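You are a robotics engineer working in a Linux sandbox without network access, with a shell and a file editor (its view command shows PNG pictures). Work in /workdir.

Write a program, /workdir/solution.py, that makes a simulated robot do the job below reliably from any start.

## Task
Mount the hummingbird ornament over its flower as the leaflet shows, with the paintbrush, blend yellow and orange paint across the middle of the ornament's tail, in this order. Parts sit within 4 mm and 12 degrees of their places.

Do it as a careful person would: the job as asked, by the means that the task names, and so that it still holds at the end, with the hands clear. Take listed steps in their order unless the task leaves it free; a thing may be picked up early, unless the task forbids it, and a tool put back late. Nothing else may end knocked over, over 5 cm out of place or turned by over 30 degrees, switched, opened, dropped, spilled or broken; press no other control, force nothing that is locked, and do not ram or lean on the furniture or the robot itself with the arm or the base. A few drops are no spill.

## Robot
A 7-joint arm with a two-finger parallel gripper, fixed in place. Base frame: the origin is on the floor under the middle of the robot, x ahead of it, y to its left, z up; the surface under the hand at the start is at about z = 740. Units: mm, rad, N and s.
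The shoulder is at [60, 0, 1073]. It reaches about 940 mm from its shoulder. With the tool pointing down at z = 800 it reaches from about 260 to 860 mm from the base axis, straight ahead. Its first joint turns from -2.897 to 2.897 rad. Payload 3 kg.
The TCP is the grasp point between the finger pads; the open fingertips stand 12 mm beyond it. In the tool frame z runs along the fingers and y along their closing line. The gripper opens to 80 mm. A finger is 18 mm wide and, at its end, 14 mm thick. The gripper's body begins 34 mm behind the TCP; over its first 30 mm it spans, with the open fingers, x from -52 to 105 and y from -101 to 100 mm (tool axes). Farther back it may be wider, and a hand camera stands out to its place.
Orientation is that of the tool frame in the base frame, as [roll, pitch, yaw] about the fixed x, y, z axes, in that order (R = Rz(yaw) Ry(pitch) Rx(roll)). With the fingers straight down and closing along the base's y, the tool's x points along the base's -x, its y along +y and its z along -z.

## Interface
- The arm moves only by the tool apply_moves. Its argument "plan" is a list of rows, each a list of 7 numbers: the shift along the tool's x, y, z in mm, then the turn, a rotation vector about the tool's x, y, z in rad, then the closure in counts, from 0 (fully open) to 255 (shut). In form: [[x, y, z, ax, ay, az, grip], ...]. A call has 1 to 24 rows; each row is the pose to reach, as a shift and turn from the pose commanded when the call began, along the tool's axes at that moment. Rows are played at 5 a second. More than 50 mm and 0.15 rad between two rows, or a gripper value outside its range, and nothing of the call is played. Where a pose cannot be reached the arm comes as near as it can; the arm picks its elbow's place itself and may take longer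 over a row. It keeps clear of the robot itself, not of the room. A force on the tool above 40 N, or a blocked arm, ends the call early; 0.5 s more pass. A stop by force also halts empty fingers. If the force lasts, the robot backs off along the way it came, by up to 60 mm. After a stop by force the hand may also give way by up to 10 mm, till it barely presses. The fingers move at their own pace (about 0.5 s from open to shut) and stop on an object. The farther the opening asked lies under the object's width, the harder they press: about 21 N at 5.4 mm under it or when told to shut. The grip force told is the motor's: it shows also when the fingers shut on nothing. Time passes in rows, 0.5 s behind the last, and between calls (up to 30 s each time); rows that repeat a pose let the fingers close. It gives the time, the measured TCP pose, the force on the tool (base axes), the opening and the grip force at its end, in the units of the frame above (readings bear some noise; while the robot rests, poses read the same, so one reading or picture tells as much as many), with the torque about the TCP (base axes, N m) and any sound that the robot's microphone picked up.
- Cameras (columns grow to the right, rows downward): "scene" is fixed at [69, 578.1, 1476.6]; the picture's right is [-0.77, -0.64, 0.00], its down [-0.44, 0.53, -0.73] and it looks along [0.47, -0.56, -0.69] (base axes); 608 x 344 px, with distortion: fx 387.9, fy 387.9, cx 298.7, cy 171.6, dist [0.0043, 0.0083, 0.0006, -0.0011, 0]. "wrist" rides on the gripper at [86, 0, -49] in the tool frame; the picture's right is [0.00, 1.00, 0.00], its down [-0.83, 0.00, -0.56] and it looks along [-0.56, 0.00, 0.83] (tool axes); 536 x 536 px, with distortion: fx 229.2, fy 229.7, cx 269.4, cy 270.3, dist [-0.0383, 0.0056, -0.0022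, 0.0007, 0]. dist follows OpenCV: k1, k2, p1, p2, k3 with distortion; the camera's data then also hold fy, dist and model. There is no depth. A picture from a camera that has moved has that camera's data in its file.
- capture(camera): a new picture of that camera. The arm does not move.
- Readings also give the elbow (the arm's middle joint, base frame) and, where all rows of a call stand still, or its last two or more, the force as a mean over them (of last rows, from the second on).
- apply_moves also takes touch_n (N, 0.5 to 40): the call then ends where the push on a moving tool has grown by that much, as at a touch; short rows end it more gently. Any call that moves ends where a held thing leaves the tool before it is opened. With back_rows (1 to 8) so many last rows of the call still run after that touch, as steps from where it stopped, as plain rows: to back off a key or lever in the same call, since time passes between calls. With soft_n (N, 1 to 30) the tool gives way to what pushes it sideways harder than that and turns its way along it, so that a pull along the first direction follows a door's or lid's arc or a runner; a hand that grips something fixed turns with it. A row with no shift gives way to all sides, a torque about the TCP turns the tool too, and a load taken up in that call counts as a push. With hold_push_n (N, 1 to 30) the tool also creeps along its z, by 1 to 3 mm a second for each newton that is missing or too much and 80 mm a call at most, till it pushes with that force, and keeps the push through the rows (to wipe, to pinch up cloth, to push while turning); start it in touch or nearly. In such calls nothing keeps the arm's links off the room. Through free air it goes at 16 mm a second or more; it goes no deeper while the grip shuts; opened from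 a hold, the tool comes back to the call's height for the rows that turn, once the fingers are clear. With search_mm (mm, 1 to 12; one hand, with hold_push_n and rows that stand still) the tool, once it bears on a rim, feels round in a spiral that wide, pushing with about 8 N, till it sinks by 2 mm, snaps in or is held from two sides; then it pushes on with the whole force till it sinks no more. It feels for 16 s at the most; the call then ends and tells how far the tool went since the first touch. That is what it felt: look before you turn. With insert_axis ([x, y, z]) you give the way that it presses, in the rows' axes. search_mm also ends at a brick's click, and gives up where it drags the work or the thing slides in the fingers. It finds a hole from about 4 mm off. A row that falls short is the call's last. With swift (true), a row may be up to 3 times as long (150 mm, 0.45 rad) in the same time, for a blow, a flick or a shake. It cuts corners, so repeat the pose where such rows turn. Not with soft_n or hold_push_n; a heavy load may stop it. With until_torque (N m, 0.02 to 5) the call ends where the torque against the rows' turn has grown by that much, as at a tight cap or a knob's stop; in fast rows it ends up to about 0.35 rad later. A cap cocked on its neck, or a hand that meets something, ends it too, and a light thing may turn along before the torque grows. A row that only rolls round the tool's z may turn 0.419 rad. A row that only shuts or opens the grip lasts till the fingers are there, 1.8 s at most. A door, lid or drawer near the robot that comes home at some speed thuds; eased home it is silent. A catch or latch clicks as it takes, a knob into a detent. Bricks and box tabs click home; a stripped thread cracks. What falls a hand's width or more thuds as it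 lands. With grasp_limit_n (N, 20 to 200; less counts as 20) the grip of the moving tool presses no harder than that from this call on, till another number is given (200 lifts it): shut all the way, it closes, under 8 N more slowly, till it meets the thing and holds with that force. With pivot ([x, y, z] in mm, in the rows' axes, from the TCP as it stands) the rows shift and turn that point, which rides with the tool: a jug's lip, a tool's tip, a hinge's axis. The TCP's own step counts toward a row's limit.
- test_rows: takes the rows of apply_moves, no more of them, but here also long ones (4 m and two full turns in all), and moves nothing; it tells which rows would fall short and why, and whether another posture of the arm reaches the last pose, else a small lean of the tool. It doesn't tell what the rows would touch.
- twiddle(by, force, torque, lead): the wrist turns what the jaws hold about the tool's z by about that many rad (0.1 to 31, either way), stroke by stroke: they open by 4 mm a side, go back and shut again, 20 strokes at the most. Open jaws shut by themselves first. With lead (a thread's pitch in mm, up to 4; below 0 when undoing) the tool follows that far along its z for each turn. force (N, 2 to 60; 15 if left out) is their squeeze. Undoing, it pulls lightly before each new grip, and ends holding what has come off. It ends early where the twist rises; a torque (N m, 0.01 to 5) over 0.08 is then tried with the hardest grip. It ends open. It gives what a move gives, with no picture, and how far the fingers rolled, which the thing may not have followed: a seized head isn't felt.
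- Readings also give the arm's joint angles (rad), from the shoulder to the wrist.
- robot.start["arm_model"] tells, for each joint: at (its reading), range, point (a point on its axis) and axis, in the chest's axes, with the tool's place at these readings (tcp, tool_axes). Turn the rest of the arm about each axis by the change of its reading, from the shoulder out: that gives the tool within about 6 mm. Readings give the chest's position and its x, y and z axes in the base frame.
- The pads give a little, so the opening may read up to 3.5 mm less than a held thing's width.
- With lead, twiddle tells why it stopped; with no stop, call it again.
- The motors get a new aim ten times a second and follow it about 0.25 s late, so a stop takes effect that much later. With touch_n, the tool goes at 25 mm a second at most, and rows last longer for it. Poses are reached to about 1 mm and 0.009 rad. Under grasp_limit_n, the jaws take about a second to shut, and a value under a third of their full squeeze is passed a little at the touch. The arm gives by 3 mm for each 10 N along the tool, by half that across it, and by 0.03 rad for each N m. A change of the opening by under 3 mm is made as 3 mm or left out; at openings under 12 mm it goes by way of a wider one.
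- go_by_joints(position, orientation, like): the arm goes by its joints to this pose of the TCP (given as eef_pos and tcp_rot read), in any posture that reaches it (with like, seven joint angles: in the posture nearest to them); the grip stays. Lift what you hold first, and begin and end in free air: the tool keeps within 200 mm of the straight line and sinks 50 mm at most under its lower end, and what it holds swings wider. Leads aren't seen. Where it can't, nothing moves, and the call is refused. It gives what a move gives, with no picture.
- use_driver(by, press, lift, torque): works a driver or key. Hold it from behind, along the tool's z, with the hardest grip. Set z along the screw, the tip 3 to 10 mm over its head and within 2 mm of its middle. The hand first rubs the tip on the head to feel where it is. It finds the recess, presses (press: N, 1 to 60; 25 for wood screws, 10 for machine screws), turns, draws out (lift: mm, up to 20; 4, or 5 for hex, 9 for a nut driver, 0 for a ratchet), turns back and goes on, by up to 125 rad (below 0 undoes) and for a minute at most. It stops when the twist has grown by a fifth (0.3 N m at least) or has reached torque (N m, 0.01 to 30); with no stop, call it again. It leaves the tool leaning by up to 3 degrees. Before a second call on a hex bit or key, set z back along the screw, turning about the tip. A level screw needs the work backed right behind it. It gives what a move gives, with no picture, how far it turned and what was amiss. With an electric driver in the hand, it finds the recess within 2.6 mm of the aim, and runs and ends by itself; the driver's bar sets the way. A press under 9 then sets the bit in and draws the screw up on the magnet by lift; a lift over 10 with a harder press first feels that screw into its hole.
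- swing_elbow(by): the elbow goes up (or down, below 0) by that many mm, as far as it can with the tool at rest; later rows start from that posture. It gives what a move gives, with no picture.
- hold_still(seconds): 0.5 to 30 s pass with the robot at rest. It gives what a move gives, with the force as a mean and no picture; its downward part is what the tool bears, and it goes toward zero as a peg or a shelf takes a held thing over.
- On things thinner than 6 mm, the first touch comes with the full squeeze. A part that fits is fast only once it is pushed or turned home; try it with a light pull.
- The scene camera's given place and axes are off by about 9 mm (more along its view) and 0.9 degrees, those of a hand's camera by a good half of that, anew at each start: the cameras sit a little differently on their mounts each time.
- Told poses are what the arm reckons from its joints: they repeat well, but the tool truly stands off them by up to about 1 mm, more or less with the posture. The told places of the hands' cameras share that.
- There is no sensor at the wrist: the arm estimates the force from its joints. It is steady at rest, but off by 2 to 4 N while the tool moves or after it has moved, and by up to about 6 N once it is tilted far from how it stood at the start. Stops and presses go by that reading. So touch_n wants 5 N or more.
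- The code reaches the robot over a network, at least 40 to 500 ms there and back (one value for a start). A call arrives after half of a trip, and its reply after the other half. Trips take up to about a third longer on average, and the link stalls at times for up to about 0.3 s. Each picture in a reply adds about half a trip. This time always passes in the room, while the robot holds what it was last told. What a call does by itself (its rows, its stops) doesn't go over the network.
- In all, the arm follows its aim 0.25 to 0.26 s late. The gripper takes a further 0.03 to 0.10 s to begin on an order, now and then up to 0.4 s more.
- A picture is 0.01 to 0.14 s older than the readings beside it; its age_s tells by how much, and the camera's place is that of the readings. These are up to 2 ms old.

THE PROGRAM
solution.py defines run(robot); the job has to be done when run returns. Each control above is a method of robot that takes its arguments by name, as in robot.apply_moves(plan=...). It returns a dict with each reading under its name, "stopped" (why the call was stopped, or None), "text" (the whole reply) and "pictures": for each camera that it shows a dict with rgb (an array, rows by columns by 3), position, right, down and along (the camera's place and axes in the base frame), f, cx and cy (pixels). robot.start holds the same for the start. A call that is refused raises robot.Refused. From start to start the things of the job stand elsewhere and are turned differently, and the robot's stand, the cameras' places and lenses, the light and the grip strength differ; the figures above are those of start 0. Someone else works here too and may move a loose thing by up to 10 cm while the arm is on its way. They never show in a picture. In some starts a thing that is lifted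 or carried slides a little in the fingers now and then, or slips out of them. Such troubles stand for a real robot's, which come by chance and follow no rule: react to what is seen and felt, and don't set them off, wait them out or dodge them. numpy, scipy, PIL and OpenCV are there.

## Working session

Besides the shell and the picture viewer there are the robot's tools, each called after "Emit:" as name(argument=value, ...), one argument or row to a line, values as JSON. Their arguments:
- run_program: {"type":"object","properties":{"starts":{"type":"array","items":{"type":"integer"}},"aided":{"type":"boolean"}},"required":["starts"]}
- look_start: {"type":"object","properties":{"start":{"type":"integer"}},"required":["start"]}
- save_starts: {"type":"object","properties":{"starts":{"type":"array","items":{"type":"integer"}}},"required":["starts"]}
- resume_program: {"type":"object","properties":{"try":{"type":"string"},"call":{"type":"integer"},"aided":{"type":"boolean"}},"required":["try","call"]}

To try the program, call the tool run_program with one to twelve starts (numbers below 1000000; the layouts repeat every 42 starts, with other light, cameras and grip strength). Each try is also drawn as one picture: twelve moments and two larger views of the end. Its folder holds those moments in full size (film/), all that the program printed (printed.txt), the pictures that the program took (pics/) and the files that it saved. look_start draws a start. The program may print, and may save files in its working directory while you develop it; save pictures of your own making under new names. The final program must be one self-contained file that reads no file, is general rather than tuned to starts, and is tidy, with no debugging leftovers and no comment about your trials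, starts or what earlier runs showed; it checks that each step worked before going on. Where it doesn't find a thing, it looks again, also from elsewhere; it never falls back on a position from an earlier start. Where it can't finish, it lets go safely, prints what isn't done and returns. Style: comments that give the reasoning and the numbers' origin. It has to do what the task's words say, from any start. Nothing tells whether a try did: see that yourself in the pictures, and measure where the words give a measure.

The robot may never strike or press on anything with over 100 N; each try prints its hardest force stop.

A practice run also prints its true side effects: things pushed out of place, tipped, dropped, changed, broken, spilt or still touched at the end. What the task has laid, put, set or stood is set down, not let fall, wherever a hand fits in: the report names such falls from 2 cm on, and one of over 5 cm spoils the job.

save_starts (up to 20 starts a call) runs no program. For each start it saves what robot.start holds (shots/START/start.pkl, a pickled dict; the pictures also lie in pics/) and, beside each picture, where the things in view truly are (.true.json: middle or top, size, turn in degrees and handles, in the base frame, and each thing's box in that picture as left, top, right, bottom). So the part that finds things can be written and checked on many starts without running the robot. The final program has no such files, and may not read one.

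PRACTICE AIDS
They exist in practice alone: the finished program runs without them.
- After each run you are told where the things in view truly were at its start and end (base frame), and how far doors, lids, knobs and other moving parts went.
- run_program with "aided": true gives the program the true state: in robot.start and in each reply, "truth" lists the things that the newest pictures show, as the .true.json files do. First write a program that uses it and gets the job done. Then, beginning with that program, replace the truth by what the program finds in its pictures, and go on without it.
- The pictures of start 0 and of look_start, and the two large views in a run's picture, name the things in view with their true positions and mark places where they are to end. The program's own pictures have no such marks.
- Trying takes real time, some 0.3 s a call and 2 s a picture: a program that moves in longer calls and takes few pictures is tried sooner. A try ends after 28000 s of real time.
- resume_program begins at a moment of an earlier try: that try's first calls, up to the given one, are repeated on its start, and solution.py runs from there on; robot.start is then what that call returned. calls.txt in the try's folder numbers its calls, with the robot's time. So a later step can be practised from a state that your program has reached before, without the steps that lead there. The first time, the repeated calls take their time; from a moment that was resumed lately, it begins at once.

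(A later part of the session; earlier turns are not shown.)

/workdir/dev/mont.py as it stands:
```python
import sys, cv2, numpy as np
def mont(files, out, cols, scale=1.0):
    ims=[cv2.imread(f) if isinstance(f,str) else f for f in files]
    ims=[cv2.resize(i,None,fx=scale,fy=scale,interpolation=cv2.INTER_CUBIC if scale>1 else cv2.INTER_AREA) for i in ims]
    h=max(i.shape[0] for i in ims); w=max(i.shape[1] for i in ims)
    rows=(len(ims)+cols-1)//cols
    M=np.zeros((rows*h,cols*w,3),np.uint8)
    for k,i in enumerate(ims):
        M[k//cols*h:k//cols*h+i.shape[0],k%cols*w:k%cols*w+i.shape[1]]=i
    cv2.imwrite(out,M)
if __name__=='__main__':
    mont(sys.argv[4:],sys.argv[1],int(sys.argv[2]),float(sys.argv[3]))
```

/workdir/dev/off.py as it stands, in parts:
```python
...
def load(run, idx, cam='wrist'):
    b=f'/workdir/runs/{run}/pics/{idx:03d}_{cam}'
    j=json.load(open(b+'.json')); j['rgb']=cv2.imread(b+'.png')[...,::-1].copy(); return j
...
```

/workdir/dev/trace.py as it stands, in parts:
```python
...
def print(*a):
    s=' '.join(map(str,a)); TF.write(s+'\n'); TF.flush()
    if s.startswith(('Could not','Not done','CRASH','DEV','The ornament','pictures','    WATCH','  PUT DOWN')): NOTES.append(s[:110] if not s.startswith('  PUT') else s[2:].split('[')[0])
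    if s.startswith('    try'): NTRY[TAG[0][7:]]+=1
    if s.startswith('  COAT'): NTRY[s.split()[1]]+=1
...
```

```bash
cd /workdir; cat src/80_mount.py
```

```text
# ---------------------------------------------------------------------------------------------
# Mounting the parts
# ---------------------------------------------------------------------------------------------

HOVER = 12.0        # from this high the camera sees under the part to the mouth of its seat
# The seats have 1 mm of play, so tries 0.8 mm apart leave no gap. The tries reach farther along
# the camera's view, where a picture tells least.
TRIES = sorted(grid(np.arange(-3, 4) * 0.8, np.arange(-2, 3) * 0.8, 0),
               key=lambda p: math.hypot(p[0], 1.4 * p[1]))


class Assembler(Handler):
    def seat_pose(self, name, height=0.0):
        """Where a part belongs, or so much farther up its holder. The holder's measured pose
        gives the place, the plinth the turn."""
        seat = SEATS[name]
        T = self.scene.poses[seat.holder] @ shift(z=height) @ seat.place
        if seat.holder == "plinth":
            return T
        return pose(T[:3, 3], (self.seat_pose(seat.holder) @ seat.place)[:3, :3])

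    def true_place(self, name):
        """Where a part belongs when post and stem stand straight."""
        if name == "plinth":
            return self.scene.poses[name]
        return self.true_place(SEATS[name].holder) @ SEATS[name].place

    def tool_at(self, name, way, height):
        return self.seat_pose(name, height) @ way @ inverse(self.grip)

    def height_over_seat(self, name, way):
        return (self.arm.pose @ self.grip @ inverse(way))[2, 3] - self.seat_pose(name)[2, 3]

    def ways_in(self, name, grasp, points, margin=2.0):
        """How a part can be mounted with a grasp, the cheapest first: (cost, turn, height of the
        release). The palm may meet the stem before a leaf is down; the leaf then slides the rest."""
        ways, seat = [], SEATS[name]
        for way in seat.turns:
            T = self.seat_pose(name) @ way @ grasp.tool
            high = shift(z=seat.travel + HOVER + 10) @ T
            if T[2, 2] > 0.1 or clearance(high, grasp.width, points) < margin + 2:
                ways.append((math.inf, way, 0))
                continue
            # From less than 25 degrees above it, the camera misjudges how far off the mouth is.
            eye = apply(shift(z=HOVER) @ T, self.arm.mount.told[:3, 3]) - self.seat_pose(name)[:3, 3]
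            blind = 5 * max(0.0, math.sin(25 * DEG) - unit(eye)[2])
            cost, early = min((pose_cost(shift(z=early) @ T, grasp, points, margin) + 0.05 * early, early)
                              for early in ((0, 3, 6, 9, 12) if SHAPES[name] is LEAF else (0,)))
            ways.append((cost + blind, way, early))
        if name == "flower":
            # Its eight petals do not tell how its square socket lies, so two turns are needed.
            pairs = [[a, b] for a, b in zip(ways, ways[1:] + ways[:1])]
            return sorted(min(pairs, key=lambda pair: pair[0][0] + pair[1][0]), key=lambda option: -option[0])
        return [min(ways, key=by_cost)]

    def mounting_use(self, name):
        points, costs = self.scene.cloud(name), {}

        def use(grasp):
            key = grasp.tool.tobytes()
            if key not in costs:
                costs[key] = self.ways_in(name, grasp, points)[0][0] if grasp.cost < MOVING_ONLY else math.inf
            return costs[key]

        return use

    def sight(self, name, views, T, spread, starts, about=None):
        """Fits a thing near a pose; returns its pose and the share of its outline that is seen.

        Parallel edges are easily taken for each other, so the fit is begun from several sides:
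        from the pose itself, and from each of the starts (changes of it) both ways."""
        hiding, about = self.scene.known(name) + self.load(views[-1]), T if about is None else about
        fits = [fit(views, SHAPES[name], T, spread, about, hiding, (4, 3, 2, 2), start)
                for start in [np.zeros(6), *starts, *np.negative(starts)]]
        return max([(fits[0][0], fits[0][1] + 0.04)] + fits[1:], key=by_quality)

    def sight_plinth(self, view):
        """The fit leaves room for the arm's own error in height and tilt, which a low view would
        otherwise take for a shift; that part of it is then dropped."""
        before = self.scene.poses["plinth"]
        T, support = self.sight("plinth", [view], before, (2, 2, 0.5, 0.003, 0.003, 0.03), 4 * np.eye(6)[:2])
        if support > 0.6:
            change = inverse(before) @ T
            self.scene.note("plinth", before @ shift(*change[:2, 3]) @ turn(rotvec(change)[2] * Z))
        return support > 0.6

    def sight_holder(self, name, view):
        """Updates plinth and holder from the picture that also shows the held part, so that the
        camera's remaining error is the same for both. False if the holder's top is not seen."""
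        scene, holder = self.scene, SEATS[name].holder
        if not self.sight_plinth(view):
            self.find("plinth")
            raise Setback("the plinth was not where it had been")
        if holder == "plinth":
            return True
        whole = in_sight(view, apply(scene.poses[holder], SHAPES[holder].marks[-1]), self.load(view)).all()
        if whole:
            # Post and stem have 1 mm of play in holes 16 mm deep, so they may lean by 3.5 degrees.
            T, support = self.sight(holder, [view], self.seat_pose(holder), (0.5, 0.5, 0, 0.03, 0.03, 0.05),
                                    0.04 * np.eye(6)[3:5])
        else:
            T, support = self.sight(holder, [view], scene.poses[holder],
                                    (0.3, 0.3, 0, 0.008, 0.008, 0.02), [])
        if support > 0.6:
            scene.poses[holder] = T
        return whole and support > 0.6

    def approach(self, name, way):
        """Stops high up and to one side, where the held part cannot hide its holder."""
        high, room = self.tool_at(name, way, SEATS[name].travel + 45), self.room()
        aside = unit(np.cross(Z, apply(high, self.arm.mount.told[:3, 3]) - high[:3, 3]))
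        stops = [pose(side * aside) @ high for side in (35, -35)]
        self.go(max(stops, key=lambda T: min(room(T), 30) - strain(T)))
        view = self.look()
        self.check_grip(view)
        if not self.sight_holder(name, view):
            self.confirm(SEATS[name].holder)
        self.go(self.tool_at(name, way, SEATS[name].travel + HOVER + 5))

    def align(self, name, way):
        """Brings the held part over the mouth of its seat; returns the tool's pose."""
        for _ in range(5):
            view = self.look()
            self.check_grip(view)
            self.sight_holder(name, view)
            goal = self.tool_at(name, way, SEATS[name].travel + HOVER)
            distance, angle = difference(view.tool @ self.grip, goal @ self.grip)
            if distance < 1.2 and angle < 1.5 * DEG:
                return view.tool
            if min(map(self.room(), line(view.tool, goal, 8))) < 2:
                raise Regrip(f"the {name} has turned too far in the fingers")
            if not self.arm.slide(goal, 4, view.tool, touch_n=9):
                self.lift(10)
                raise Regrip(f"the {name} met something over its seat")
        raise Setback(f"the {name} could not be lined up")

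    def try_mouth(self, name, way, offset, origin):
        """Lowers the part through the mouth of its seat. If it meets the rim, it comes back up
        and the height of that touch is returned."""
        arm, travel = self.arm, SEATS[name].travel
        over, inside = (pose(offset) @ self.tool_at(name, way, travel + h) for h in (3, -8))
        # At 0.8 mm a row, the arm's lag adds only some 3 N to a touch.
        arm.play(line(origin, over, 2.5, 0.06) + line(over, inside, 0.8), origin, touch_n=6)
        if arm.gap < EMPTY:
            raise Setback(f"the {name} has slipped out")
        height = self.height_over_seat(name, way) - travel
        if height < offset[2] - 6.5:        # more than a picture misjudges the height by
            return None
        arm.slide(shift(z=3 - min(height, 0)) @ arm.pose, 1.5)
        return height

    def enter(self, name, ways):
        """Finds the seat's mouth by eye, and where that misses, by feel; returns the way that fits.

        No picture tells well how far from the camera the part is, but a touch that comes early
        or late does, and the tries then move up or down the line of sight. Late touches only count
        if several agree, as one may mean that the part has wedged in the mouth."""
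        arm, seat, touches, tried = self.arm, SEATS[name], [], [[] for _ in ways]
        self.approach(name, ways[0][1])
        for count in (1, 5, 8, 10):
            # The arm gives by about half a millimetre before a touch is felt.
            agreed = len(touches) > 3 and np.ptp(touches) < 1.2
            rise = 0.8 * np.clip(np.median(touches or [-1]) + 0.5, -4 * agreed, 7)
            for (_, way, early), done in zip(ways, tried):
                origin = self.align(name, way)
                mouth = self.seat_pose(name, seat.travel + HOVER)[:3, 3]
                sight = apply(origin, arm.mount.told[:3, 3]) - mouth
                sight[2] = max(sight[2], 0.5 * np.linalg.norm(sight))
                pattern = apply(turn(heading(sight) * Z), TRIES) + rise * sight / sight[2]
                offsets = [offset for offset in pattern
                           if all(math.dist(offset[:2], other[:2]) > 0.55 for other in done)][:count]
                done += offsets * (count > 1)       # the middle is worth a second try, after a new look
                for offset in offsets:
                    touch = self.try_mouth(name, way, offset, origin)
                    if touch is None:
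                        return way, early
                    touches.append(touch)
                    view = arm.look()
                    origin = view.tool
                    self.check_grip(view)
                arm.slide(shift(z=HOVER - 3) @ arm.pose, 4)
        raise Regrip(f"the {name} does not find its seat")

    def push_home(self, name, way, early):
        """Down along the holder, which now guides the part: till it bears, or to the release height."""
        for force in (7, 12):
            left = self.height_over_seat(name, way)
            if left > early + 2.5:
                down = self.seat_pose(name, early or -4)[:3, 3] - self.seat_pose(name, left)[:3, 3]
                self.arm.slide(pose(down) @ self.arm.pose, 1.5, touch_n=force)

    def straighten(self, name):
        """Sets the holder upright by the part on its top. The upper leaf's weight would tip the
        stem again, so that is first leant the other way over all its play. This levers its foot
        to the leaf's side of the hole, where the wall props it."""
        holder, start = SEATS[name].holder, self.arm.pose
        for lean in (3.7, 0) if name == "flower" else (0,):
            step = (self.true_place(name) @ shift(y=lean))[:3, 3] - self.seat_pose(name)[:3, 3]
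            self.arm.slide(pose(step * (1, 1, 0)) @ start, 0.8, touch_n=6)
        self.scene.poses[holder] = self.true_place(holder)

    def misplacement(self, name, T):
        """How far a part's middle is off its place, and by what angle. The stem's play in its
        hole keeps the parts on it within 4 mm, so it is let pass. The post's play does not."""
        off = apply(T, SHAPES[name].middle) - apply(self.true_place(name), SHAPES[name].middle)
        allowance = {"flower": 2.0, "upper leaf": 1.2, "bird": -0.6}.get(name, 0.0)
        aside = max(0.0, math.hypot(*off[:2]) - allowance)
        return math.hypot(aside, off[2]), difference(T, self.true_place(name))[1]

    def before_camera(self, name):
        """Whether the camera has a part's seat near and well within its view."""
        camera = self.arm.pose @ self.arm.mount.told
        local = apply(inverse(camera) @ self.seat_pose(name), SHAPES[name].middle)
        return bool(np.linalg.norm(local) < 240 and angle_between(local, Z) < 38 * DEG)

    def confirm(self, name, may_nudge=True):
        """Looks whether a part sits in its seat. If not, it and what rests on it count as loose."""
        scene, views, seen = self.scene, [], None
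        # The fit is begun from the part shifted, and from it leaning with its holder.
        starts = [*(2 * np.eye(6)[:3]), (3, 0, 0, 0, 0.05, 0), (0, 3, 0, -0.05, 0, 0)]
        for side in [None] * self.before_camera(name) + [70, -70, 0, 120]:
            view = (self.look() if side is None else
                    self.look_at(apply(self.seat_pose(name), SHAPES[name].middle), 150, 50, side))
            if not self.sight_plinth(view):
                if side is not None:
                    self.find("plinth")     # someone may have moved it
                    views, seen = [], None
                continue
            views.append(view)
            T, support = self.sight(name, views, self.seat_pose(name), (1, 1, 3, 0.05, 0.05, 0.1), starts)
            if support > 0.6:
                distance, angle = self.misplacement(name, T)
                # The task's 4 mm and 12 degrees, less what one picture, or several, may be off.
                if distance < 2.5 + 0.3 * len(views) and angle < (8 + 0.7 * len(views)) * DEG:
                    scene.poses[name] = self.seat_pose(name)
                    scene.mounted += [name] * (name not in scene.mounted)
                    return
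                seen = inverse(self.true_place(name)) @ T
        scene.poses[name] = self.seat_pose(name) if seen is None else self.true_place(name) @ seen
        scene.mounted = [part for part in scene.mounted if name not in (part, SEATS[part].holder)]
        if name == "bird" and may_nudge and self.held is None and seen is not None and abs(seen[2, 3]) < 2.5:
            self.nudge_bird(seen[:3, 3])
            return self.confirm(name, False)
        raise Setback(f"the {name} does not sit in its place")

    def nudge_bird(self, off):
        """The bird is down in its seat, but the post leans: takes a wing and sets both upright."""
        grasp = next((grasp for _, grasp in self.grasp_options("bird") if grasp.cost < MOVING_ONLY), None)
        if grasp is not None:
            self.close_on("bird", grasp)
            self.scene.poses["post"] = self.true_place("post") @ pose(off)
            self.straighten("bird")
            self.let_go()

    def confirm_all(self):
        """Post and stem are mostly hidden by now; what they carry tells how they stand."""
        for name in ("bird", "flower", "upper leaf", "lower leaf"):
            self.confirm(name)

    def take_off(self, name):
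        options = self.grasp_options(name)
        self.scene.mounted.remove(name)
        self.move(name, options, self.mounting_use(name))

    def mount(self, name):
        if self.held not in (None, name):
            self.lay_aside(self.mounting_use(self.held))
        if name in self.lost_at and math.dist(self.lost_at[name][:2], self.seat_pose(name)[:2, 3]) < 5:
            del self.lost_at[name]      # lost right over its seat, it may have dropped in
            return self.confirm(name)
        order = list(SEATS)
        if self.held is None:
            # If it has come off again, the later parts are in the hand's way.
            for later in order[:order.index(name):-1]:
                if later in self.scene.mounted:
                    self.take_off(later)
            self.fetch(name, self.mounting_use(name))
        try:
            ways = self.ways_in(name, self.present_grasp(), self.scene.cloud(), 0.3)
            if ways[0][0] == math.inf:
                raise Regrip(f"the {name} cannot be mounted as it is held")
            way, early = self.enter(name, ways)
        except Regrip:
            self.lay_aside(self.mounting_use(name))
            raise
        self.push_home(name, way, early)
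        if name in ("flower", "bird"):
            self.straighten(name)
        self.let_go()
        self.confirm(name)
```

```bash
cd /workdir; cat src/85_paint.py; cat src/70_scene.py
```

```text
# ---------------------------------------------------------------------------------------------
# Painting. A stroke takes 1 to 2 N, less than the arm can feel. But at that force the brush
# pivots between the pads, or the post leans in its hole. So the brush is pressed past the surface
# by more than any error, and still cannot press any harder.
# ---------------------------------------------------------------------------------------------

# A face has z as its normal. That of the tail lies in its middle, with x towards the body.
TAIL_FACE = shift(-25.5, 1, 36.5) @ turn(18 * DEG * Y)
DISH_FLOOR = 2.4
BRISTLES, BRISTLE_RADIUS = BRUSH_TIP - 4.7 * X, 3.5     # they touch things like a ball of this size
LEAD = 2.8      # their point lays the paint this far ahead of where they touch
HANDLE = Shape([rings((-89.2, 4), (60, 4), sides=8)[:, [2, 0, 1]]])
PRESS = 3.6     # up to 2.5 mm are taken up by the give of pads and bird; the rest covers the errors
# The tail is a fan 21 mm wide whose middle third is 9 mm long; paint spreads 1.5 mm round a
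# stroke, with a soft edge of 2 mm more. The strokes lie side by side and follow the feathers,
# since strokes from side to side would twist the bird on its peg. They run towards the tip: leant
# that way, the post comes back by the bird's weight, leant forward it would stay so.
# The outer feathers are shorter. Yellow leads at the tip's end and orange at the body's, and in
# between the two are mixed.
LANES = (0, -3, 3, -6, 6, -8.5, 8.5)
STROKES = {colour: np.array([((end + 7.2, 0.93 * y), (end + 0.04 * y * y, y)) for y in LANES])
           for colour, end in [("yellow", -4.3), ("orange", -3.7)]}
# The hue, (green - blue) / (red - blue), is the same in glare and shade. The bare tail has about
# 0.47. A coat of yellow raises it, and one of orange on the yellow lowers it, by so much.
HUE_STEPS = {"yellow": 0.2, "orange": -0.15}

# attitude: the brush's. aside: the hand's step from touching the face to seeing it past the brush.
Setup = collections.namedtuple("Setup", "face attitude aside")


def ahead_of(setup):
    """The way along the face that the brush points."""
    return unit((setup.attitude[:3, 0] @ setup.face[:3, :3])[:2])


def slant_of(setup):
    return angle_between(setup.attitude[:3, 0], setup.face[:3, 2]) - 90 * DEG


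def dipping_cost(setup):
    return 3 * abs(slant_of(setup) - 35 * DEG)


def stroking_cost(setup):
    """Best is a brush that points at the body and is drawn. One that points at the tip has to be
    pushed, and to stand steeper, so that its ferrule clears the bird's back. What pivots or points
    across the feathers twists the bird."""
    along, across = ahead_of(setup)
    cost = dipping_cost(setup) if along > 0 else 2.5 + 8 * abs(slant_of(setup) - 54 * DEG)
    pivots_across = abs(setup.attitude[:3, 2] @ setup.face[:3, 1])
    return cost + 1.5 * abs(across) + 3 * pivots_across + 10 * (abs(across) > 0.7)


def hues(view, colour, face, hidden_by):
    """The hues at eight spots along each of a colour's strokes, [spot, lane], a little in from
    the tail's edge. Bare or painted, the tail is warm in colour; spots that are not give nan."""
    starts, ends = np.swapaxes(STROKES[colour] * (0.9, 0.88), 0, 1)
    spots = apply(face, np.linspace(starts, ends, 8) @ [X, Y]).reshape(-1, 3)
    red, green, blue = sample(view.image, view.project(spots)).T
    seen = in_sight(view, spots, hidden_by) & (sample(colour_map(view, "warm"), view.project(spots)) > 0.5)
    return np.where(seen, (green - blue) / np.maximum(red - blue, 10), np.nan).reshape(8, -1)


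class Painter(Assembler):
    def __init__(self, robot):
        super().__init__(robot)
        self.brush_home = None
        self.painted = []
        self.hues_before = {}

    def brush_at(self, setup, point=(0, 0)):
        """The tool's pose with the brush just touching a face, for painting a point of it."""
        touch = apply(setup.face, (*(point - LEAD * ahead_of(setup)), BRISTLE_RADIUS))
        return pose(touch) @ setup.attitude @ shift(*-BRISTLES) @ inverse(rolled(self.grip, -Y))

    def step_aside(self, setup, room):
        """The step to a free place for seeing a face, or None. It goes up, to one side till the
        brush hides nothing, and as far forward as keeps the face off the picture's edge, which is
        50 degrees from its middle."""
        T, forward, options = self.brush_at(setup), unit(setup.attitude[:3, 0] * (1, 1, 0)), []
        field = apply(setup.face, grid(range(-6, 7, 3), range(-15, 16, 3), 0))
        for far, high, side in itertools.product((0, 8, 16), (18, 26), (15, -15, 22, -22)):
            step = far * forward + high * Z + side * T[:3, 1]
            camera = pose(step) @ T @ self.arm.mount.told
            off = angle_between(apply(inverse(camera), setup.face[:3, 3]), Z)
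            hidden = BRUSH.hides(pose(step) @ T @ self.grip, camera[:3, 3], field).mean()
            least = min(map(room, line(shift(z=18) @ T, pose(step) @ T, 8)))
            if least > 6:
                cost = max(off / DEG, 38) + (far + high + abs(side)) / 8 - min(least, 15) / 4 + 50 * hidden
                options.append((cost, step))
        return min(options, key=by_cost, default=(0, None))[1]

    def hover_over(self, face, cost):
        """Takes the brush to above a face, and returns the setup that suits the cost and the arm best."""
        points, present, options = self.scene.cloud(), posture(self.arm.pose), []
        for yaw, pitch, roll in itertools.product(YAWS, (25, 32, 36, 40, 48, 56), (0, -12, 12)):
            setup = Setup(face, yaw @ turn(pitch * DEG * Y) @ turn(roll * DEG * X), None)
            T = self.brush_at(setup)
            if slant_of(setup) > 21 * DEG and strain(T) < 10:
                way = 0.0 if present is None else np.abs(posture(T)[0] - present[0]).max()
                options.append((cost(setup) + 2 * strain(T) + abs(roll) / 50 + 0.1 * way, setup, T))
        room = self.room()
        for _, setup, T in sorted(options, key=by_cost):
            # The strokes reach 8 mm to either side.
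            if (all(clearance(T @ shift(y=y), self.arm.gap, points, (HANDLE, self.grip)) > 4
                    for y in (0, -8, 8)) and all(room(shift(z=z) @ T) > 8 for z in (18, 29))):
                aside = self.step_aside(setup, room)
                if aside is not None and find_route(self.arm.pose, shift(z=40) @ T, room):
                    self.go(shift(z=40) @ T)
                    return setup._replace(aside=aside)
        raise Regrip("the brush cannot get there as it is held")

    def guide(self, stops):
        """Moves through (pose, step) pairs, and backs off from anything that is felt."""
        if not self.arm.play(through(self.arm.pose, stops), touch_n=10):
            self.arm.slide(shift(z=20) @ self.arm.pose, 4)
            raise Setback("the brush met something")

    def peek(self, setup):
        """A picture of a face from aside, which also tells how the brush now sits in the fingers."""
        T = self.brush_at(setup)
        self.guide([(shift(z=18) @ T, 5), (pose(setup.aside) @ T, 5)])
        view = self.look()
        self.check_grip(view)
        if not in_sight(view, apply(view.tool @ self.grip, [BRUSH_TIP])).all():
            raise Regrip("the brush has pivoted out of the camera's view")
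        return view

    def stroke(self, setup, start, end, depth, gain=0.0):
        """One stroke between two points of a face, going deeper by the gain. It rests a row at both
        ends, as the arm cuts corners. A drawn brush is pressed square to its length, so that its tip
        stays put; a pushed one square to the face, so that it never pulls against the stroke."""
        drawn = (end - start) @ ahead_of(setup) < 0
        out = setup.attitude[:3, 2] if drawn else 0.7 * setup.face[:3, 2]
        self.guide([(pose(-down * out) @ self.brush_at(setup, point), step) for point, down, step in [
            (start, -9, 5), (start, depth, 1.5), (start, depth, 1),
            (end, depth + gain, 1.5), (end, depth + gain, 1), (end, -9, 3)]])

    def dip(self, colour):
        """Draws the brush through the middle of a puddle, till its bristles show that colour."""
        setup = self.hover_over(self.scene.poses["dish"] @ shift(*PAINTS[colour], DISH_FLOOR), dipping_cost)
        around = grid(range(-18, 19, 2), range(-18, 19, 2), 1)
        seen = Evidence([self.look_aside(self.peek(setup))]).at(colour, apply(setup.face, around))
        if seen.sum() < 30:     # of some 80 points that a puddle covers
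            self.find("dish")
            raise Setback(f"the {colour} paint was not where it had been")
        middle = np.average(around, 0, seen)[:2]
        for depth in (2.5, 4, 6):
            self.stroke(setup, middle + 3 * ahead_of(setup), middle, depth)
            view = self.peek(setup)
            bristles = apply(view.tool @ self.grip, grid(range(79, 87), [-0.7, 0, 0.7], 1))
            if sample(colour_map(view, colour), view.project(bristles)).mean() > 0.4:
                return
        raise Setback(f"the brush does not take up the {colour} paint")

    def measure_bird(self):
        """The bird may sit some degrees askew, which moves its tail; so it is seen from two sides."""
        self.confirm_all()
        rump = apply(self.seat_pose("bird"), (-15, 0, 36))
        views = [self.look_at(rump, 130, tilt, side) for tilt, side in [(10, 0), (45, 90)]]
        T, support = self.sight("bird", views, self.seat_pose("bird"), (1, 1, 1.5, 0.04, 0.04, 0.12),
                                np.diag([2.5, 2.5, 0, 0, 0, 0.1])[[0, 1, 5]])
        if support < 0.5:
            raise Setback("the bird could not be measured")
        self.scene.poses["bird"] = T

    def tail(self):
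        return self.scene.poses["bird"] @ TAIL_FACE

    def peek_at_tail(self, colour, setup):
        """The share of a full coat of this colour that each spot has; nan where it is not seen.
        The tail's own tip is yellow, so a bird left leaning must not be taken for a painted one."""
        view = self.peek(setup)
        T, support = self.sight("bird", [view], self.scene.poses["bird"], (0.3, 0.3, 0.3, 0.04, 0.04, 0.06),
                                0.05 * np.eye(6)[3:], self.true_place("post"))
        if support > 0.45 and difference(T @ TAIL_FACE, self.tail())[0] > 1.5:
            self.scene.poses["bird"] = T
        now = hues(view, colour, self.tail(), self.load(view))
        if np.isnan(now).mean() > 0.6:
            self.measure_bird()
            raise Setback("the bird was not where it had been")
        return (now - self.hues_before.setdefault(colour, now)) / HUE_STEPS[colour]

    def lay_coat(self, colour, repeat):
        """Strokes the lanes that are not seen to be covered, and returns how many stay thin. With
        each repeat they go deeper, longer and, as the tail falls away to its sides, farther out."""
        self.dip(colour)
        setup = self.hover_over(self.tail(), stroking_cost)
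        wanting = np.sum(self.peek_at_tail(colour, setup) >= 0.5, axis=0) < 6
        gain = 0.45 + 0.35 * repeat     # the brush stays pivoted, so it only bears while going deeper
        for k, (start, end) in enumerate(STROKES[colour][wanting] * (1 + 0.15 * repeat, 1 + 0.08 * repeat)):
            self.stroke(setup._replace(face=self.tail()), start, end, PRESS + gain * k, gain)
        return np.sum(np.sum(self.peek_at_tail(colour, setup) < 0.5, axis=0) > 2)

    def paint(self, colour):
        if self.held is None:
            self.measure_bird()
            self.find("dish")
            self.fetch("brush", self.painting_use)
        try:
            # A lane that stays thin after a repeat is one seen over the tail's edge.
            covered = any(self.lay_coat(colour, repeat) <= repeat for repeat in range(3))
        except Regrip:
            self.lay_aside(self.painting_use)
            raise
        if not covered:
            self.measure_bird()
            raise Setback(f"the {colour} paint does not cover the tail")
        self.painted.append(colour)

    def painting_use(self, grasp):
        """Best is a grasp that also serves to put the brush back."""
        return math.inf if grasp.cost >= MOVING_ONLY else min(self.returning_use(grasp), 4.0)

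    def returning_use(self, grasp):
        return 0.0 if self.brush_home is None else self.brush_place(grasp)[0]

    def brush_place(self, grasp):
        """The cost of putting the brush back with a grasp, and the pose for it: its own place or,
        if the ornament now keeps the hand from that, one well within 5 cm and 30 degrees of it."""
        points, best = self.scene.cloud("brush"), (math.inf, None)
        changes = [(0, 0, 0), (0, -8, 0), (0, 8, 0), (0, -20, 0), (0, 20, 0), (-20, 0, 0), (20, 0, 0),
                   (0, 0, -15), (0, 0, 15)]
        for (x, y, yaw), z in itertools.product(changes, (0, 6)):
            cost = math.hypot(x, y, yaw) / 8 + z / 5
            T = shift(z=z) @ self.brush_home @ shift(x, y) @ turn(yaw * DEG * Z)
            if cost < best[0]:
                best = min(best, (cost + pose_cost(T @ grasp.tool, grasp, points, 0.5), T), key=by_cost)
        return best

    def take(self, name, grasp):
        T = self.scene.poses[name]
        super().take(name, grasp)
        if name == "brush" and self.brush_home is None:
            self.brush_home = T

    def mount(self, name):
        if self.held == "brush":
            self.put_brush_back()
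            if name == "bird":      # with the hand free, a nudge may do
                return self.confirm(name)
        super().mount(name)

    def put_brush_back(self):
        if self.held is None:
            self.fetch("brush", self.returning_use)
        cost, T = self.brush_place(self.present_grasp())
        if cost == math.inf:
            self.lay_aside(self.returning_use)
            raise Setback("the brush cannot be put back as it is held")
        self.put_down(T)
        self.find("brush")
        distance, angle = difference(self.scene.poses["brush"], self.brush_home)
        if distance > 42 or angle > 25 * DEG:
            raise Setback("the brush has rolled away from its place")
        self.brush_home = None


# ---------------------------------------------------------------------------------------------
# Where things are
# ---------------------------------------------------------------------------------------------

# In the order in which they are looked for: what is found no longer misleads the later ones.
SHAPES = {"leaflet": LEAFLET, "plinth": PLINTH, "block": BLOCK, "post": POST, "dish": DISH,
          "rest": REST, "brush": BRUSH, "flower": FLOWER, "lower leaf": LEAF, "upper leaf": LEAF,
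          "stem": STEM, "bird": BIRD}
ALWAYS_FLAT = ("leaflet", "plinth", "block", "dish", "rest")
GOOD = 0.62         # quality: a true pose scores 0.7 to 1, a false one under 0.55


def upright(T):
    return T[2, 2] > math.cos(6 * DEG)


class Scene:
    def __init__(self, fixed_camera):
        self.poses = {}
        self.mounted = []       # the parts that ride on the plinth
        self.table = None
        self.fixtures = balls((*fixed_camera, 70))

    def known(self, *but):
        return [(SHAPES[name], T) for name, T in self.poses.items() if name not in but]

    def cloud(self, *but):
        return np.vstack([self.fixtures] + [apply(T, shape.cloud) for shape, T in self.known(*but)])

    def middle(self, name):
        return apply(self.poses[name], SHAPES[name].middle)

    def note(self, name, T):
        if name == "brush":
            # It is round, so the roll about its length is chosen with its y level.
            T = rolled(T, np.cross(Z, T[:3, 0]))
            T[2, 3] = max(T[2, 3], TABLE + 4.4)     # a fit may put it lower than it can lie
        if name == "plinth" and self.mounted:
            # With its holes filled it looks the same both ways round; nobody turns it that far.
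            if T[:3, 0] @ self.poses[name][:3, 0] < 0:
                T = T @ turn(math.pi * Z)
            for part in self.mounted:
                self.poses[part] = T @ inverse(self.poses[name]) @ self.poses[part]
        self.poses[name] = T

    def on_table(self, points, margin=10):
        return (points[:, :2] @ self.table.equations[:, :2].T + self.table.equations[:, 2]).max(1) < -margin

    def ground(self, place):
        """The height of what a thing at this place would lie on."""
        tops = [T[2, 3] + SHAPES[name].corners[:, 2].max() for name, T in self.poses.items()
                if name in ("plinth", "block")
                and (np.abs(apply(inverse(T), place))[:2] < SHAPES[name].corners.max(0)[:2]).all()]
        return max(tops, default=TABLE)

    def seek(self, name, views, centre=SHOULDER, reach=1150):
        """Searches the views for a thing within reach of a centre; returns pose and quality."""
        shape, evidence = SHAPES[name], Evidence(views, self.known(name))
        height = TABLE + (60 if name == "leaflet" else min(shape.middle[2], 15) + 3)
        places = blobs(evidence, shape, centre, reach, height, self.on_table, 6 if name == "leaflet" else 4)
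        # Height and tilt only show in several views of a calibrated camera.
        solid = len(views) > 1 and views[0].mount.calibrated
        if name == "brush":
            # It lies on the table, or up to 9 mm higher and 7 degrees askew on dish or rest.
            found = search(evidence, shape, places, shift(z=TABLE + 9), FLAT + 0.3 * solid * (FREE - FLAT))
            if solid and found[1] < 0.75:       # once it has fallen, it may lean on anything
                return max(found, search(evidence, shape, places, shift(z=TABLE + 20)), key=by_quality)
            return found
        found = [search(evidence, shape, places, self.poses.get(name, shift(z=TABLE)), FLAT)]
        places = [place + (self.ground(place) - TABLE) * Z for place in places[:2]]
        if solid and name not in ALWAYS_FLAT:
            found += [search(evidence, shape, [place], shift(z=place[2] - height) @ rest, FLAT)
                      for place in places for rest in rests_of(shape)]
        T, quality = max(found, key=by_quality)
        # The bird rests on whichever tips meet the table, and a fallen part may lean on something.
        if (name == "bird" and len(views) > 1) or (solid and name not in ALWAYS_FLAT and quality < 0.82):
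            other, other_quality = search(evidence, shape, places)
            if other_quality > quality + 0.04:
                T, quality = other, other_quality
        # It may even have been caught by the parts on the plinth.
        if solid and name not in ALWAYS_FLAT and quality < 0.75 and self.mounted:
            places = [place for z in TABLE + np.array([45, 75, 105])
                      for place in blobs(evidence, shape, self.middle("plinth"), 100, z, self.on_table, 1)]
            other, other_quality = search(evidence, shape, places)
            if other_quality > quality + 0.04:
                T, quality = other, other_quality
        return T, quality

    def chart(self, views):
        """Finds all things in the overview pictures, well enough to keep clear of them. What they
        bear out of the chart so far stays, as does the ornament, which is known from close by."""
        self.table = table_outline(Evidence(views))
        ornament = self.mounted + ["plinth"] * bool(self.mounted)
        earlier = {name: (T, 1.0) if name in ornament else
                   settle(Evidence(views, self.known(name)), SHAPES[name], T, FLAT)
                   for name, T in self.poses.items()}
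        self.poses = {name: T for name, (T, quality) in earlier.items() if quality > GOOD + 0.1}
        for name in SHAPES:
            if name not in self.poses:
                T, quality = max(self.seek(name, views), earlier.get(name, (None, 0.0)), key=by_quality)
                # Until the camera is calibrated, the edges of several views do not quite meet.
                if quality > GOOD - 0.15:
                    self.note(name, T)
                elif name in ALWAYS_FLAT and name in earlier:       # too large to be gone
                    self.note(name, earlier[name][0])
            if name == "block" and name in self.poses and not self.mounted:
                self.stock_block(Evidence(views))

    def stock_block(self, evidence):
        """The block is the same both ways round, but for the post and the stem in it."""
        slots = {"post": POST_IN_BLOCK, "stem": STEM_IN_BLOCK}
        ways = [self.poses["block"] @ turn(angle * Z) for angle in (0, math.pi)]
        T = max(ways, key=lambda T: sum(evidence.agreement(SHAPES[n], T @ slots[n]) for n in slots))
        self.poses["block"] = T
        errors = [pose(step) for step in grid(*[range(-8, 9, 4)] * 2, 0)]       # of the block's pose
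        for name, slot in slots.items():
            if evidence.agreement(SHAPES[name], errors @ T @ slot).max() > 0.25:
                self.poses.setdefault(name, T @ slot)

    def add_wall(self):
        """Takes the table's edge behind the leaflet for a wall."""
        back = self.poses["leaflet"][:3, 1]
        corners = cv2.boxPoints(cv2.minAreaRect(self.table.points[self.table.vertices].astype(np.float32)))
        k = np.argmax((corners + np.roll(corners, -1, 0)) @ back[:2])
        edge = np.linspace(corners[k], corners[(k + 1) % 4], 70)
        wall = [np.c_[edge, np.full(len(edge), z)] for z in np.arange(TABLE, 1300, 25)]
        self.fixtures = np.vstack([self.fixtures] + wall)

    def watch(self, view, hiding=()):
        """Follows things that someone has moved: those that this view shows to be gone."""
        evidence = Evidence([view])
        for name, T in list(self.poses.items()):
            shape = SHAPES[name]
            points = apply(T, shape.patches[0][1])
            if name in self.mounted + ["leaflet"] or np.linalg.norm(points[0] - view.camera[:3, 3]) > 450:
                continue
            visible = in_sight(view, points, self.known(name) + list(hiding))
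            if visible.mean() > 0.6 and evidence.at(shape.colour, points[visible]).mean() < 0.5:
                found, quality = self.seek(name, [view], self.middle(name), 130)
                # One view tells no height, so a small shift is better left to a closer look.
                if quality > GOOD + 0.1 and math.dist(apply(found, shape.middle), self.middle(name)) > 18:
                    self.note(name, found)
```

```bash
cd /workdir; ls runs | tail -20; python - <<'E'
import pickle,glob
f=sorted(glob.glob('shots/*/start.pkl'))[0]
d=pickle.load(open(f,'rb'))
am=d['arm_model']
print(type(am))
import pprint
pprint.pprint(am)
E
cat dev/tails.py; cat dev/chk.py; cat dev/off.py
```

```text
036_start454
036_start455
036_start457
036_start461
037_start1260
037_start1265
037_start1270
037_start1275
037_start1280
037_start1285
037_start1290
037_start1295
038_start2101
038_start2105
038_start2107
038_start2112
038_start2118
038_start2123
038_start2128
038_start2133
<class 'dict'>
{'at': [-0.00087, -0.37577, -0.43459, 2.45812, -0.18099, 1.03428, -0.31486],
 'axis': [[0.0, 0.0, 1.0],
          [0.0009, 1.0, 0.0],
          [-0.3669, 0.0003, 0.9303],
          [0.3924, 0.9067, 0.1545],
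          [0.8171, -0.2666, -0.5112],
          [0.31, 0.9507, -0.0002],
          [-0.0001, -0.0002, -1.0]],
 'point': [[60.0, 0.0, 0.0],
           [60.0, 0.0, 0.0],
           [-55.9, 0.1, 294.0],
           [13.6, -34.7, 321.4],
           [362.2, -164.0, 194.9],
           [362.2, -164.0, 194.9],
           [445.9, -191.3, 87.9]],
 'range': [[-2.86234, 2.86234],
           [-1.72788, 1.72788],
           [-2.86234, 2.86234],
           [0.10472, 3.03687],
           [-2.86234, 2.86234],
           [-0.57596, 3.12414],
           [-3.64774, 2.07694]],
 'slides': [False, False, False, False, False, False, False],
 'tcp': [445.9, -191.3, -12.1],
 'tool_axes': [[-1.0, 0.0003, 0.0001],
               [0.0003, 1.0, -0.0002],
               [-0.0001, -0.0002, -1.0]]}
"""tails.py RUNNO start:x,y,yaw ... (true middle and turn of the bird) -> /tmp/t.png"""
from off import *
from mont import mont
ims=[]
for a in sys.argv[2:]:
    st,r=a.split(':'); x,y,yaw=map(float,r.split(','))
    run=f'{sys.argv[1]}_start{st}'; m=mount_of(run)
    B=shift(x,y,849)@turn(yaw*DEG*Z)@pose(-BIRD.middle)
    tail=apply(B,(-24,0,36)); n=apply(B,(-24+3,0,46))-tail; n=unit(n)
    ids=indices(run); cands=[]
    for i in ids[-9:]:
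        v=View(load(run,i),m,40.); eye=v.camera[:3,3]; p=v.project(tail); d=np.linalg.norm(eye-tail)
        if (p>25).all() and p[0]<510 and p[1]<440 and unit(eye-tail)@n>0.2: cands.append((i,v,p,d,unit(eye-tail)@n))
    last=sorted(cands,key=lambda c:-c[4]/c[3]**2)[:3]
    for i,v,p,d,c in sorted(last,key=lambda c:c[0]):
        r=32*230/d
        M=np.array([[130/r,0,130-p[0]*130/r],[0,130/r,130-p[1]*130/r]])
        im=cv2.warpAffine(v.rgb[...,::-1].copy(),M,(260,260),flags=cv2.INTER_CUBIC)
        cv2.putText(im,f'{st} p{i}/{ids[-1]}',(3,14),0,0.5,(255,255,255),1); ims.append(im)
    ims+=[np.zeros((260,260,3),np.uint8)]*(3-len(last))
mont(ims,'/tmp/t.png',6)
"""Reads lines 'start px,py,pyaw post x,y | leaf lo x,y,yaw | leaf up x,y,yaw | flower x,y | bird x,y,yaw' and prints the offsets in the plinth's frame."""
import sys, math
NOM=[('post',-35,5,None),('lower',51,-8,0),('upper',31,-28,-90),('flower',31,-8,None),('bird',-27,7,0)]
for l in sys.stdin:
    w=l.split()
    if not w: continue
    px,py,pa=map(float,w[1].split(',')); c,s=math.cos(math.radians(pa)),math.sin(math.radians(pa)); out=[]
    for (n,x,y,a),t in zip(NOM,w[2:]):
        v=list(map(float,t.split(','))); dx,dy=v[0]-px,v[1]-py
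        out.append(f'{n} {math.hypot(c*dx+s*dy-x,-s*dx+c*dy-y):.1f}'+(f'/{(v[2]-pa-a+180)%360-180:.0f}°' if a is not None else ''))
    print(w[0],'  '.join(out))
"""Offline views from a run's saved pictures."""
import sys, json, glob, cv2, numpy as np
sys.path.insert(0,'/workdir')
import solution as S
from solution import *
def load(run, idx, cam='wrist'):
    b=f'/workdir/runs/{run}/pics/{idx:03d}_{cam}'
    j=json.load(open(b+'.json')); j['rgb']=cv2.imread(b+'.png')[...,::-1].copy(); return j
def indices(run):
    return sorted(int(f.split('/')[-1].split('_')[0]) for f in glob.glob(f'/workdir/runs/{run}/pics/*_wrist.png'))
def mount_of(run):
    j=load(run,0)
    # the start pose points straight down; the mount as the description tells it
    R=np.c_[[0,1,0],[-0.83,0,-0.56],[-0.56,0,0.83]]
    return Mount(pose((86,0,-49),Rotation.from_matrix(R).as_matrix()))
def bearings(run, verbose=True):
    """Repeats get_bearings on the saved pictures."""
    m=mount_of(run); ids=indices(run)[1:]
    ov=[]
    for i in ids:
        j=load(run,i)
        if j['position'][2]<1050: break
        ov.append(i)
    cl=ids[len(ov):len(ov)+5]
    views=[View(load(run,i),m,80.) for i in ov]; close=[View(load(run,i),m,80.) for i in cl]
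    sc=Scene(told_camera(load(run,0,'scene'))[:3,3]); sc.chart(views); sc.add_wall()
    if verbose: print('first',{n:sc.middle(n).round().tolist() for n in sc.poses})
    T=sc.poses['plinth']
    wide=[v for v in views if sample(v.unhidden(),v.project(apply(T,PLINTH.corners))).min()>0.9]
    e,T,s=calibrate(wide+close,PLINTH,T); m.error,m.calibrated=e,True
    sc.chart(views+close); sc.note('plinth',T)
    if verbose: print('second',s,{n:sc.middle(n).round().tolist() for n in sc.poses})
    return m,sc,views,close
```

```bash
cd /workdir/dev; python tails.py 038 2105:608,82,-97 2101:492,283,-38 2107:647,57,82 2118:391,207,-41 2123:436,66,49 2133:679,69,-22; ls ../runs/038_start2133; cat ../runs/038_start2133/printed.txt
```

```text
calls.txt
film
film.png
pics
printed.txt
solution.py
Could not paint the tail yellow: no free way for the arm.
Could not paint the tail yellow: no free way for the arm.
Could not paint the tail yellow: no free way for the arm.
Could not paint the tail yellow: no free way for the arm.
Could not paint the tail orange: the brush cannot get there as it is held.
Could not put the brush back: the brush cannot be put back as it is held.
The ornament is mounted and its tail painted.
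```

View /tmp/t.png

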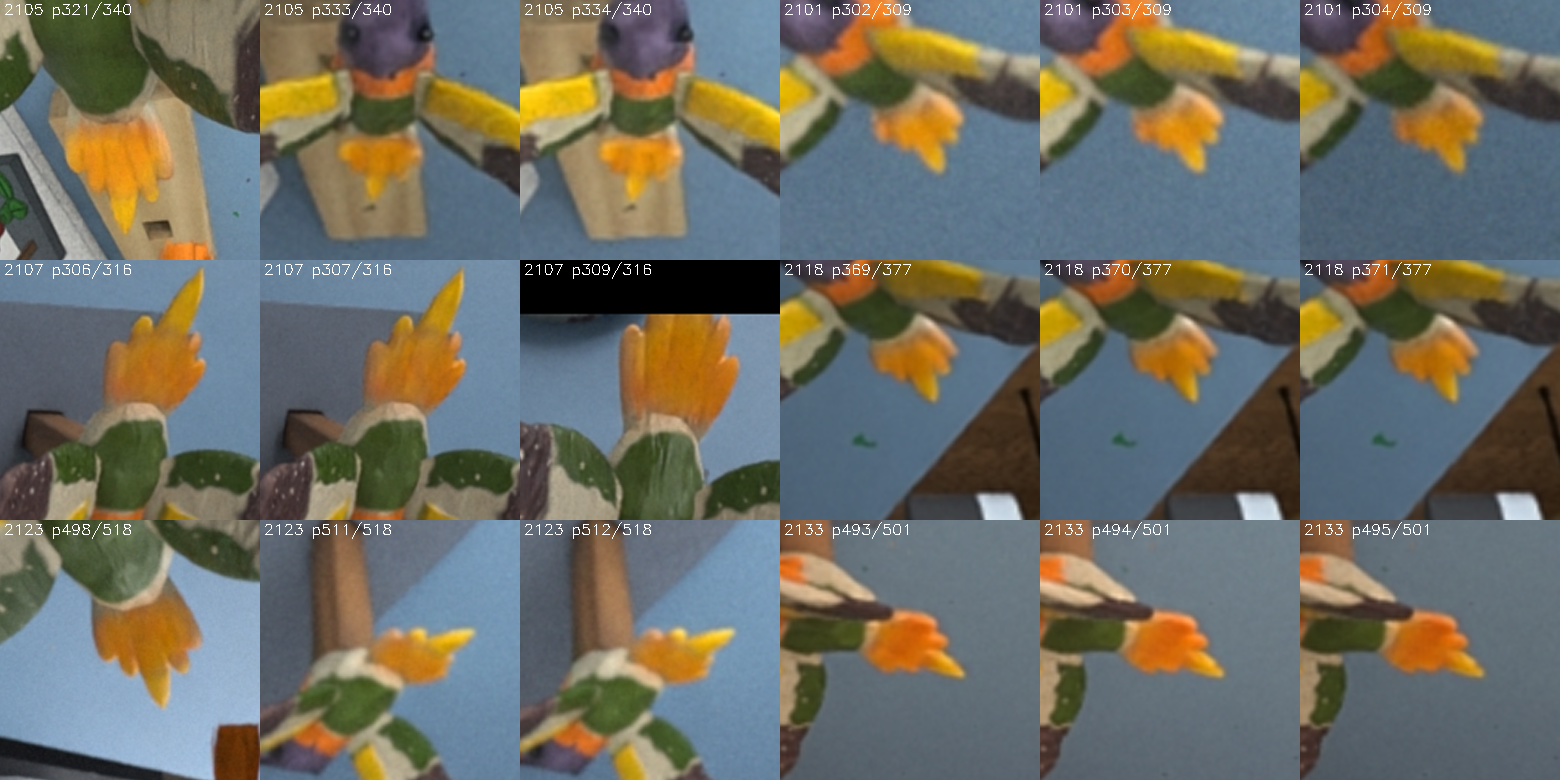

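```bash
cd /workdir; wc -l runs/038_start2133/calls.txt; head -5 runs/038_start2133/calls.txt | cut -c1-300; grep -n "hold_still" runs/038_start2133/calls.txt | cut -c1-200
```

```text
449 runs/038_start2133/calls.txt
1 1.8 s apply_moves
2 1.9 s capture
3 3.8 s apply_moves
4 3.9 s capture
5 6.2 s apply_moves
195:195 424.3 s hold_still
212:212 456.5 s hold_still
232:232 498.1 s hold_still
252:252 533.5 s hold_still
347:347 805.2 s hold_still
418:418 993.1 s hold_still
```

```bash
cd /workdir; sed -n 170,262p runs/038_start2133/calls.txt | awk '{printf "%s %s %s | ", $1,$2,$4}'; echo; sed -n 262,449p runs/038_start2133/calls.txt | awk '{printf "%s %s %s | ", $1,$2,substr($4,1,3)}'; echo; ls runs/038_start2133/pics | head -8; ls runs/038_start2133/pics | wc -l; cat runs/038_start2133/pics/250_wrist.json 2>/dev/null; cat dev/sheet.py
```

```text
170 374.8 apply_moves | 171 377.8 apply_moves | 172 378.6 apply_moves | 173 379.6 apply_moves | 174 382.2 apply_moves | 175 382.4 capture | 176 383.1 capture | 177 383.8 capture | 178 384.6 capture | 179 391.1 apply_moves | 180 391.2 capture | 181 395.6 apply_moves | 182 395.8 capture | 183 400.3 apply_moves | 184 400.4 capture | 185 406.7 apply_moves | 186 408.3 apply_moves | 187 408.4 capture | 188 411.9 apply_moves | 189 412.0 capture | 190 415.5 apply_moves | 191 415.6 capture | 192 418.8 apply_moves | 193 418.9 capture | 194 422.0 apply_moves | 195 424.3 hold_still | 196 428.2 apply_moves | 197 428.3 capture | 198 429.2 capture | 199 430.0 capture | 200 430.7 capture | 201 435.1 apply_moves | 202 435.2 capture | 203 439.7 apply_moves | 204 439.8 capture | 205 445.7 apply_moves | 206 445.8 capture | 207 447.5 apply_moves | 208 447.6 capture | 209 451.4 apply_moves | 210 451.5 capture | 211 454.1 apply_moves | 212 456.5 hold_still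 | 213 459.4 apply_moves | 214 459.5 capture | 215 460.1 capture | 216 460.8 capture | 217 461.5 capture | 218 465.7 apply_moves | 219 465.8 capture | 220 470.4 apply_moves | 221 470.4 capture | 222 476.7 apply_moves | 223 479.7 apply_moves | 224 479.8 capture | 225 483.7 apply_moves | 226 483.8 capture | 227 487.8 apply_moves | 228 487.9 capture | 229 492.6 apply_moves | 230 492.7 capture | 231 495.9 apply_moves | 232 498.1 hold_still | 233 501.5 apply_moves | 234 501.6 capture | 235 502.3 capture | 236 503.0 capture | 237 505.6 apply_moves | 238 505.7 capture | 239 506.4 capture | 240 511.2 apply_moves | 241 511.3 capture | 242 515.8 apply_moves | 243 515.9 capture | 244 521.2 apply_moves | 245 521.4 capture | 246 523.0 apply_moves | 247 523.1 capture | 248 526.8 apply_moves | 249 528.5 go_by_joints | 250 528.6 capture | 251 531.2 apply_moves | 252 533.5 hold_still | 253 536.6 apply_moves | 254 536.8 capture | 255 537.4 capture | 256 538.1 capture | 257 540.7 apply_moves | 258 540.8 capture | 259 541.5 capture | 260 546.2 apply_moves | 261 546.3 capture | 262 550.8 apply_moves | 
262 550.8 app | 263 550.9 cap | 264 557.1 app | 265 561.5 app | 266 561.6 cap | 267 564.0 app | 268 564.1 cap | 269 567.9 app | 270 568.0 cap | 271 570.6 app | 272 574.1 app | 273 574.2 cap | 274 578.4 app | 275 578.5 cap | 276 579.6 app | 277 582.2 app | 278 588.2 app | 279 589.6 app | 280 591.8 app | 281 591.9 cap | 282 597.0 app | 283 599.0 app | 284 599.1 cap | 285 604.4 app | 286 606.6 app | 287 606.7 cap | 288 612.8 app | 289 613.8 app | 290 619.0 app | 291 624.2 app | 292 629.6 app | 293 635.1 app | 294 640.5 app | 295 641.5 app | 296 646.9 app | 297 648.1 app | 298 650.3 app | 299 650.4 cap | 300 655.5 app | 301 657.7 app | 302 657.8 cap | 303 662.9 app | 304 664.9 app | 305 665.0 cap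 | 306 672.0 app | 307 677.4 app | 308 678.6 app | 309 681.1 app | 310 681.2 cap | 311 686.5 app | 312 691.3 app | 313 696.1 app | 314 701.0 app | 315 703.0 app | 316 703.1 cap | 317 709.9 app | 318 713.5 app | 319 715.8 app | 320 715.9 cap | 321 720.9 app | 322 722.8 app | 323 722.9 cap | 324 728.3 app | 325 730.1 app | 326 730.4 cap | 327 737.3 app | 328 740.5 app | 329 742.7 app | 330 742.8 cap | 331 748.2 app | 332 752.9 app | 333 757.5 app | 334 762.2 app | 335 766.8 app | 336 771.4 app | 337 776.2 app | 338 778.2 app | 339 778.3 cap | 340 788.9 app | 341 794.3 app | 342 795.4 app | 343 795.5 cap | 344 799.9 app | 345 801.0 app | 346 803.5 app | 347 805.2 hol | 348 809.6 app | 349 809.7 cap | 350 810.3 cap | 351 811.0 cap | 352 813.5 app | 353 813.6 cap | 354 814.2 cap | 355 818.9 app | 356 819.0 cap | 357 823.5 app | 358 823.6 cap | 359 829.6 app | 360 831.5 app | 361 831.6 cap | 362 835.2 app | 363 835.3 cap | 364 841.1 app | 365 841.9 app | 366 842.0 cap | 367 845.6 app | 368 845.7 cap | 369 848.2 app | 370 851.8 app | 371 851.9 cap | 372 855.9 app | 373 856.0 cap | 374 857.0 app | 375 859.6 app | 376 865.6 app | 377 866.5 app | 378 868.7 app | 379 868.8 cap | 380 873.8 app | 381 875.6 app | 382 875.7 cap | 383 882.7 app | 384 888.1 app | 385 889.7 app | 386 892.1 app | 387 892.2 cap | 388 897.7 app | 389 902.3 app | 390 906.8 app | 391 911.0 app | 392 913.1 app | 393 913.2 cap | 394 920.9 app | 395 926.3 app | 396 928.1 app | 397 930.3 app | 398 930.5 cap | 399 935.6 app | 400 937.4 app | 401 937.5 cap | 402 944.1 app | 403 946.1 app | 404 948.3 app | 405 948.5 cap | 406 954.1 app | 407 959.0 app | 408 963.6 app | 409 968.2 app | 410 970.4 app | 411 970.5 cap | 412 980.3 app | 413 983.5 app | 414 983.6 cap | 415 987.9 app | 416 988.9 app | 417 991.5 app | 418 993.1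 hol | 419 997.9 app | 420 998.0 cap | 421 1002.5 app | 422 1002.6 cap | 423 1005.3 app | 424 1007.9 app | 425 1008.0 cap | 426 1012.1 app | 427 1012.2 cap | 428 1013.3 app | 429 1015.9 app | 430 1021.5 app | 431 1026.9 app | 432 1028.5 app | 433 1028.7 cap | 434 1032.9 app | 435 1034.0 app | 436 1036.8 app | 437 1040.9 app | 438 1041.0 cap | 439 1045.7 app | 440 1045.8 cap | 441 1049.2 app | 442 1049.3 cap | 443 1050.0 cap | 444 1050.6 cap | 445 1053.2 app | 446 1053.3 cap | 447 1054.0 cap | 448 1058.0 app | 449 1058.2 cap | 
000_scene.json
000_scene.png
000_wrist.json
000_wrist.png
002_wrist.json
002_wrist.png
004_wrist.json
004_wrist.png
332
{"position": [664.3, -43.7, 946.4], "right": [-0.9889, 0.1486, -0.0008], "down": [0.0959, 0.6419, 0.7608], "along": [0.1136, 0.7523, -0.649], "f": 229.2, "cx": 269.4, "cy": 270.3, "fy": 229.7, "dist": [-0.0383, 0.0056, -0.0022, 0.0007, 0], "model": "radial", "age_s": 0.036}"""sheet.py RUN lo hi [cols scale] -> /tmp/m.png; close pictures only unless 'all'"""
from off import *
from mont import mont
run=sys.argv[1]; lo,hi=int(sys.argv[2]),int(sys.argv[3]); cols=int(sys.argv[4]) if len(sys.argv)>4 else 6; sc=float(sys.argv[5]) if len(sys.argv)>5 else 0.5
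ims=[]
for i in indices(run):
    if lo<=i<=hi:
        j=load(run,i); p=np.array(j['position']); a=np.array(j['along'])
        print(i,p.round().tolist(),(p+a*(750-p[2])/a[2])[:2].round().tolist(),end='; ')
        if p[2]>1080 and 'all' not in sys.argv: continue
        im=j['rgb'][...,::-1].copy(); cv2.putText(im,str(i),(5,40),0,1.4,(0,255,255),3); ims.append(im)
mont(ims[:cols*4],'/tmp/m.png',cols,sc)
```

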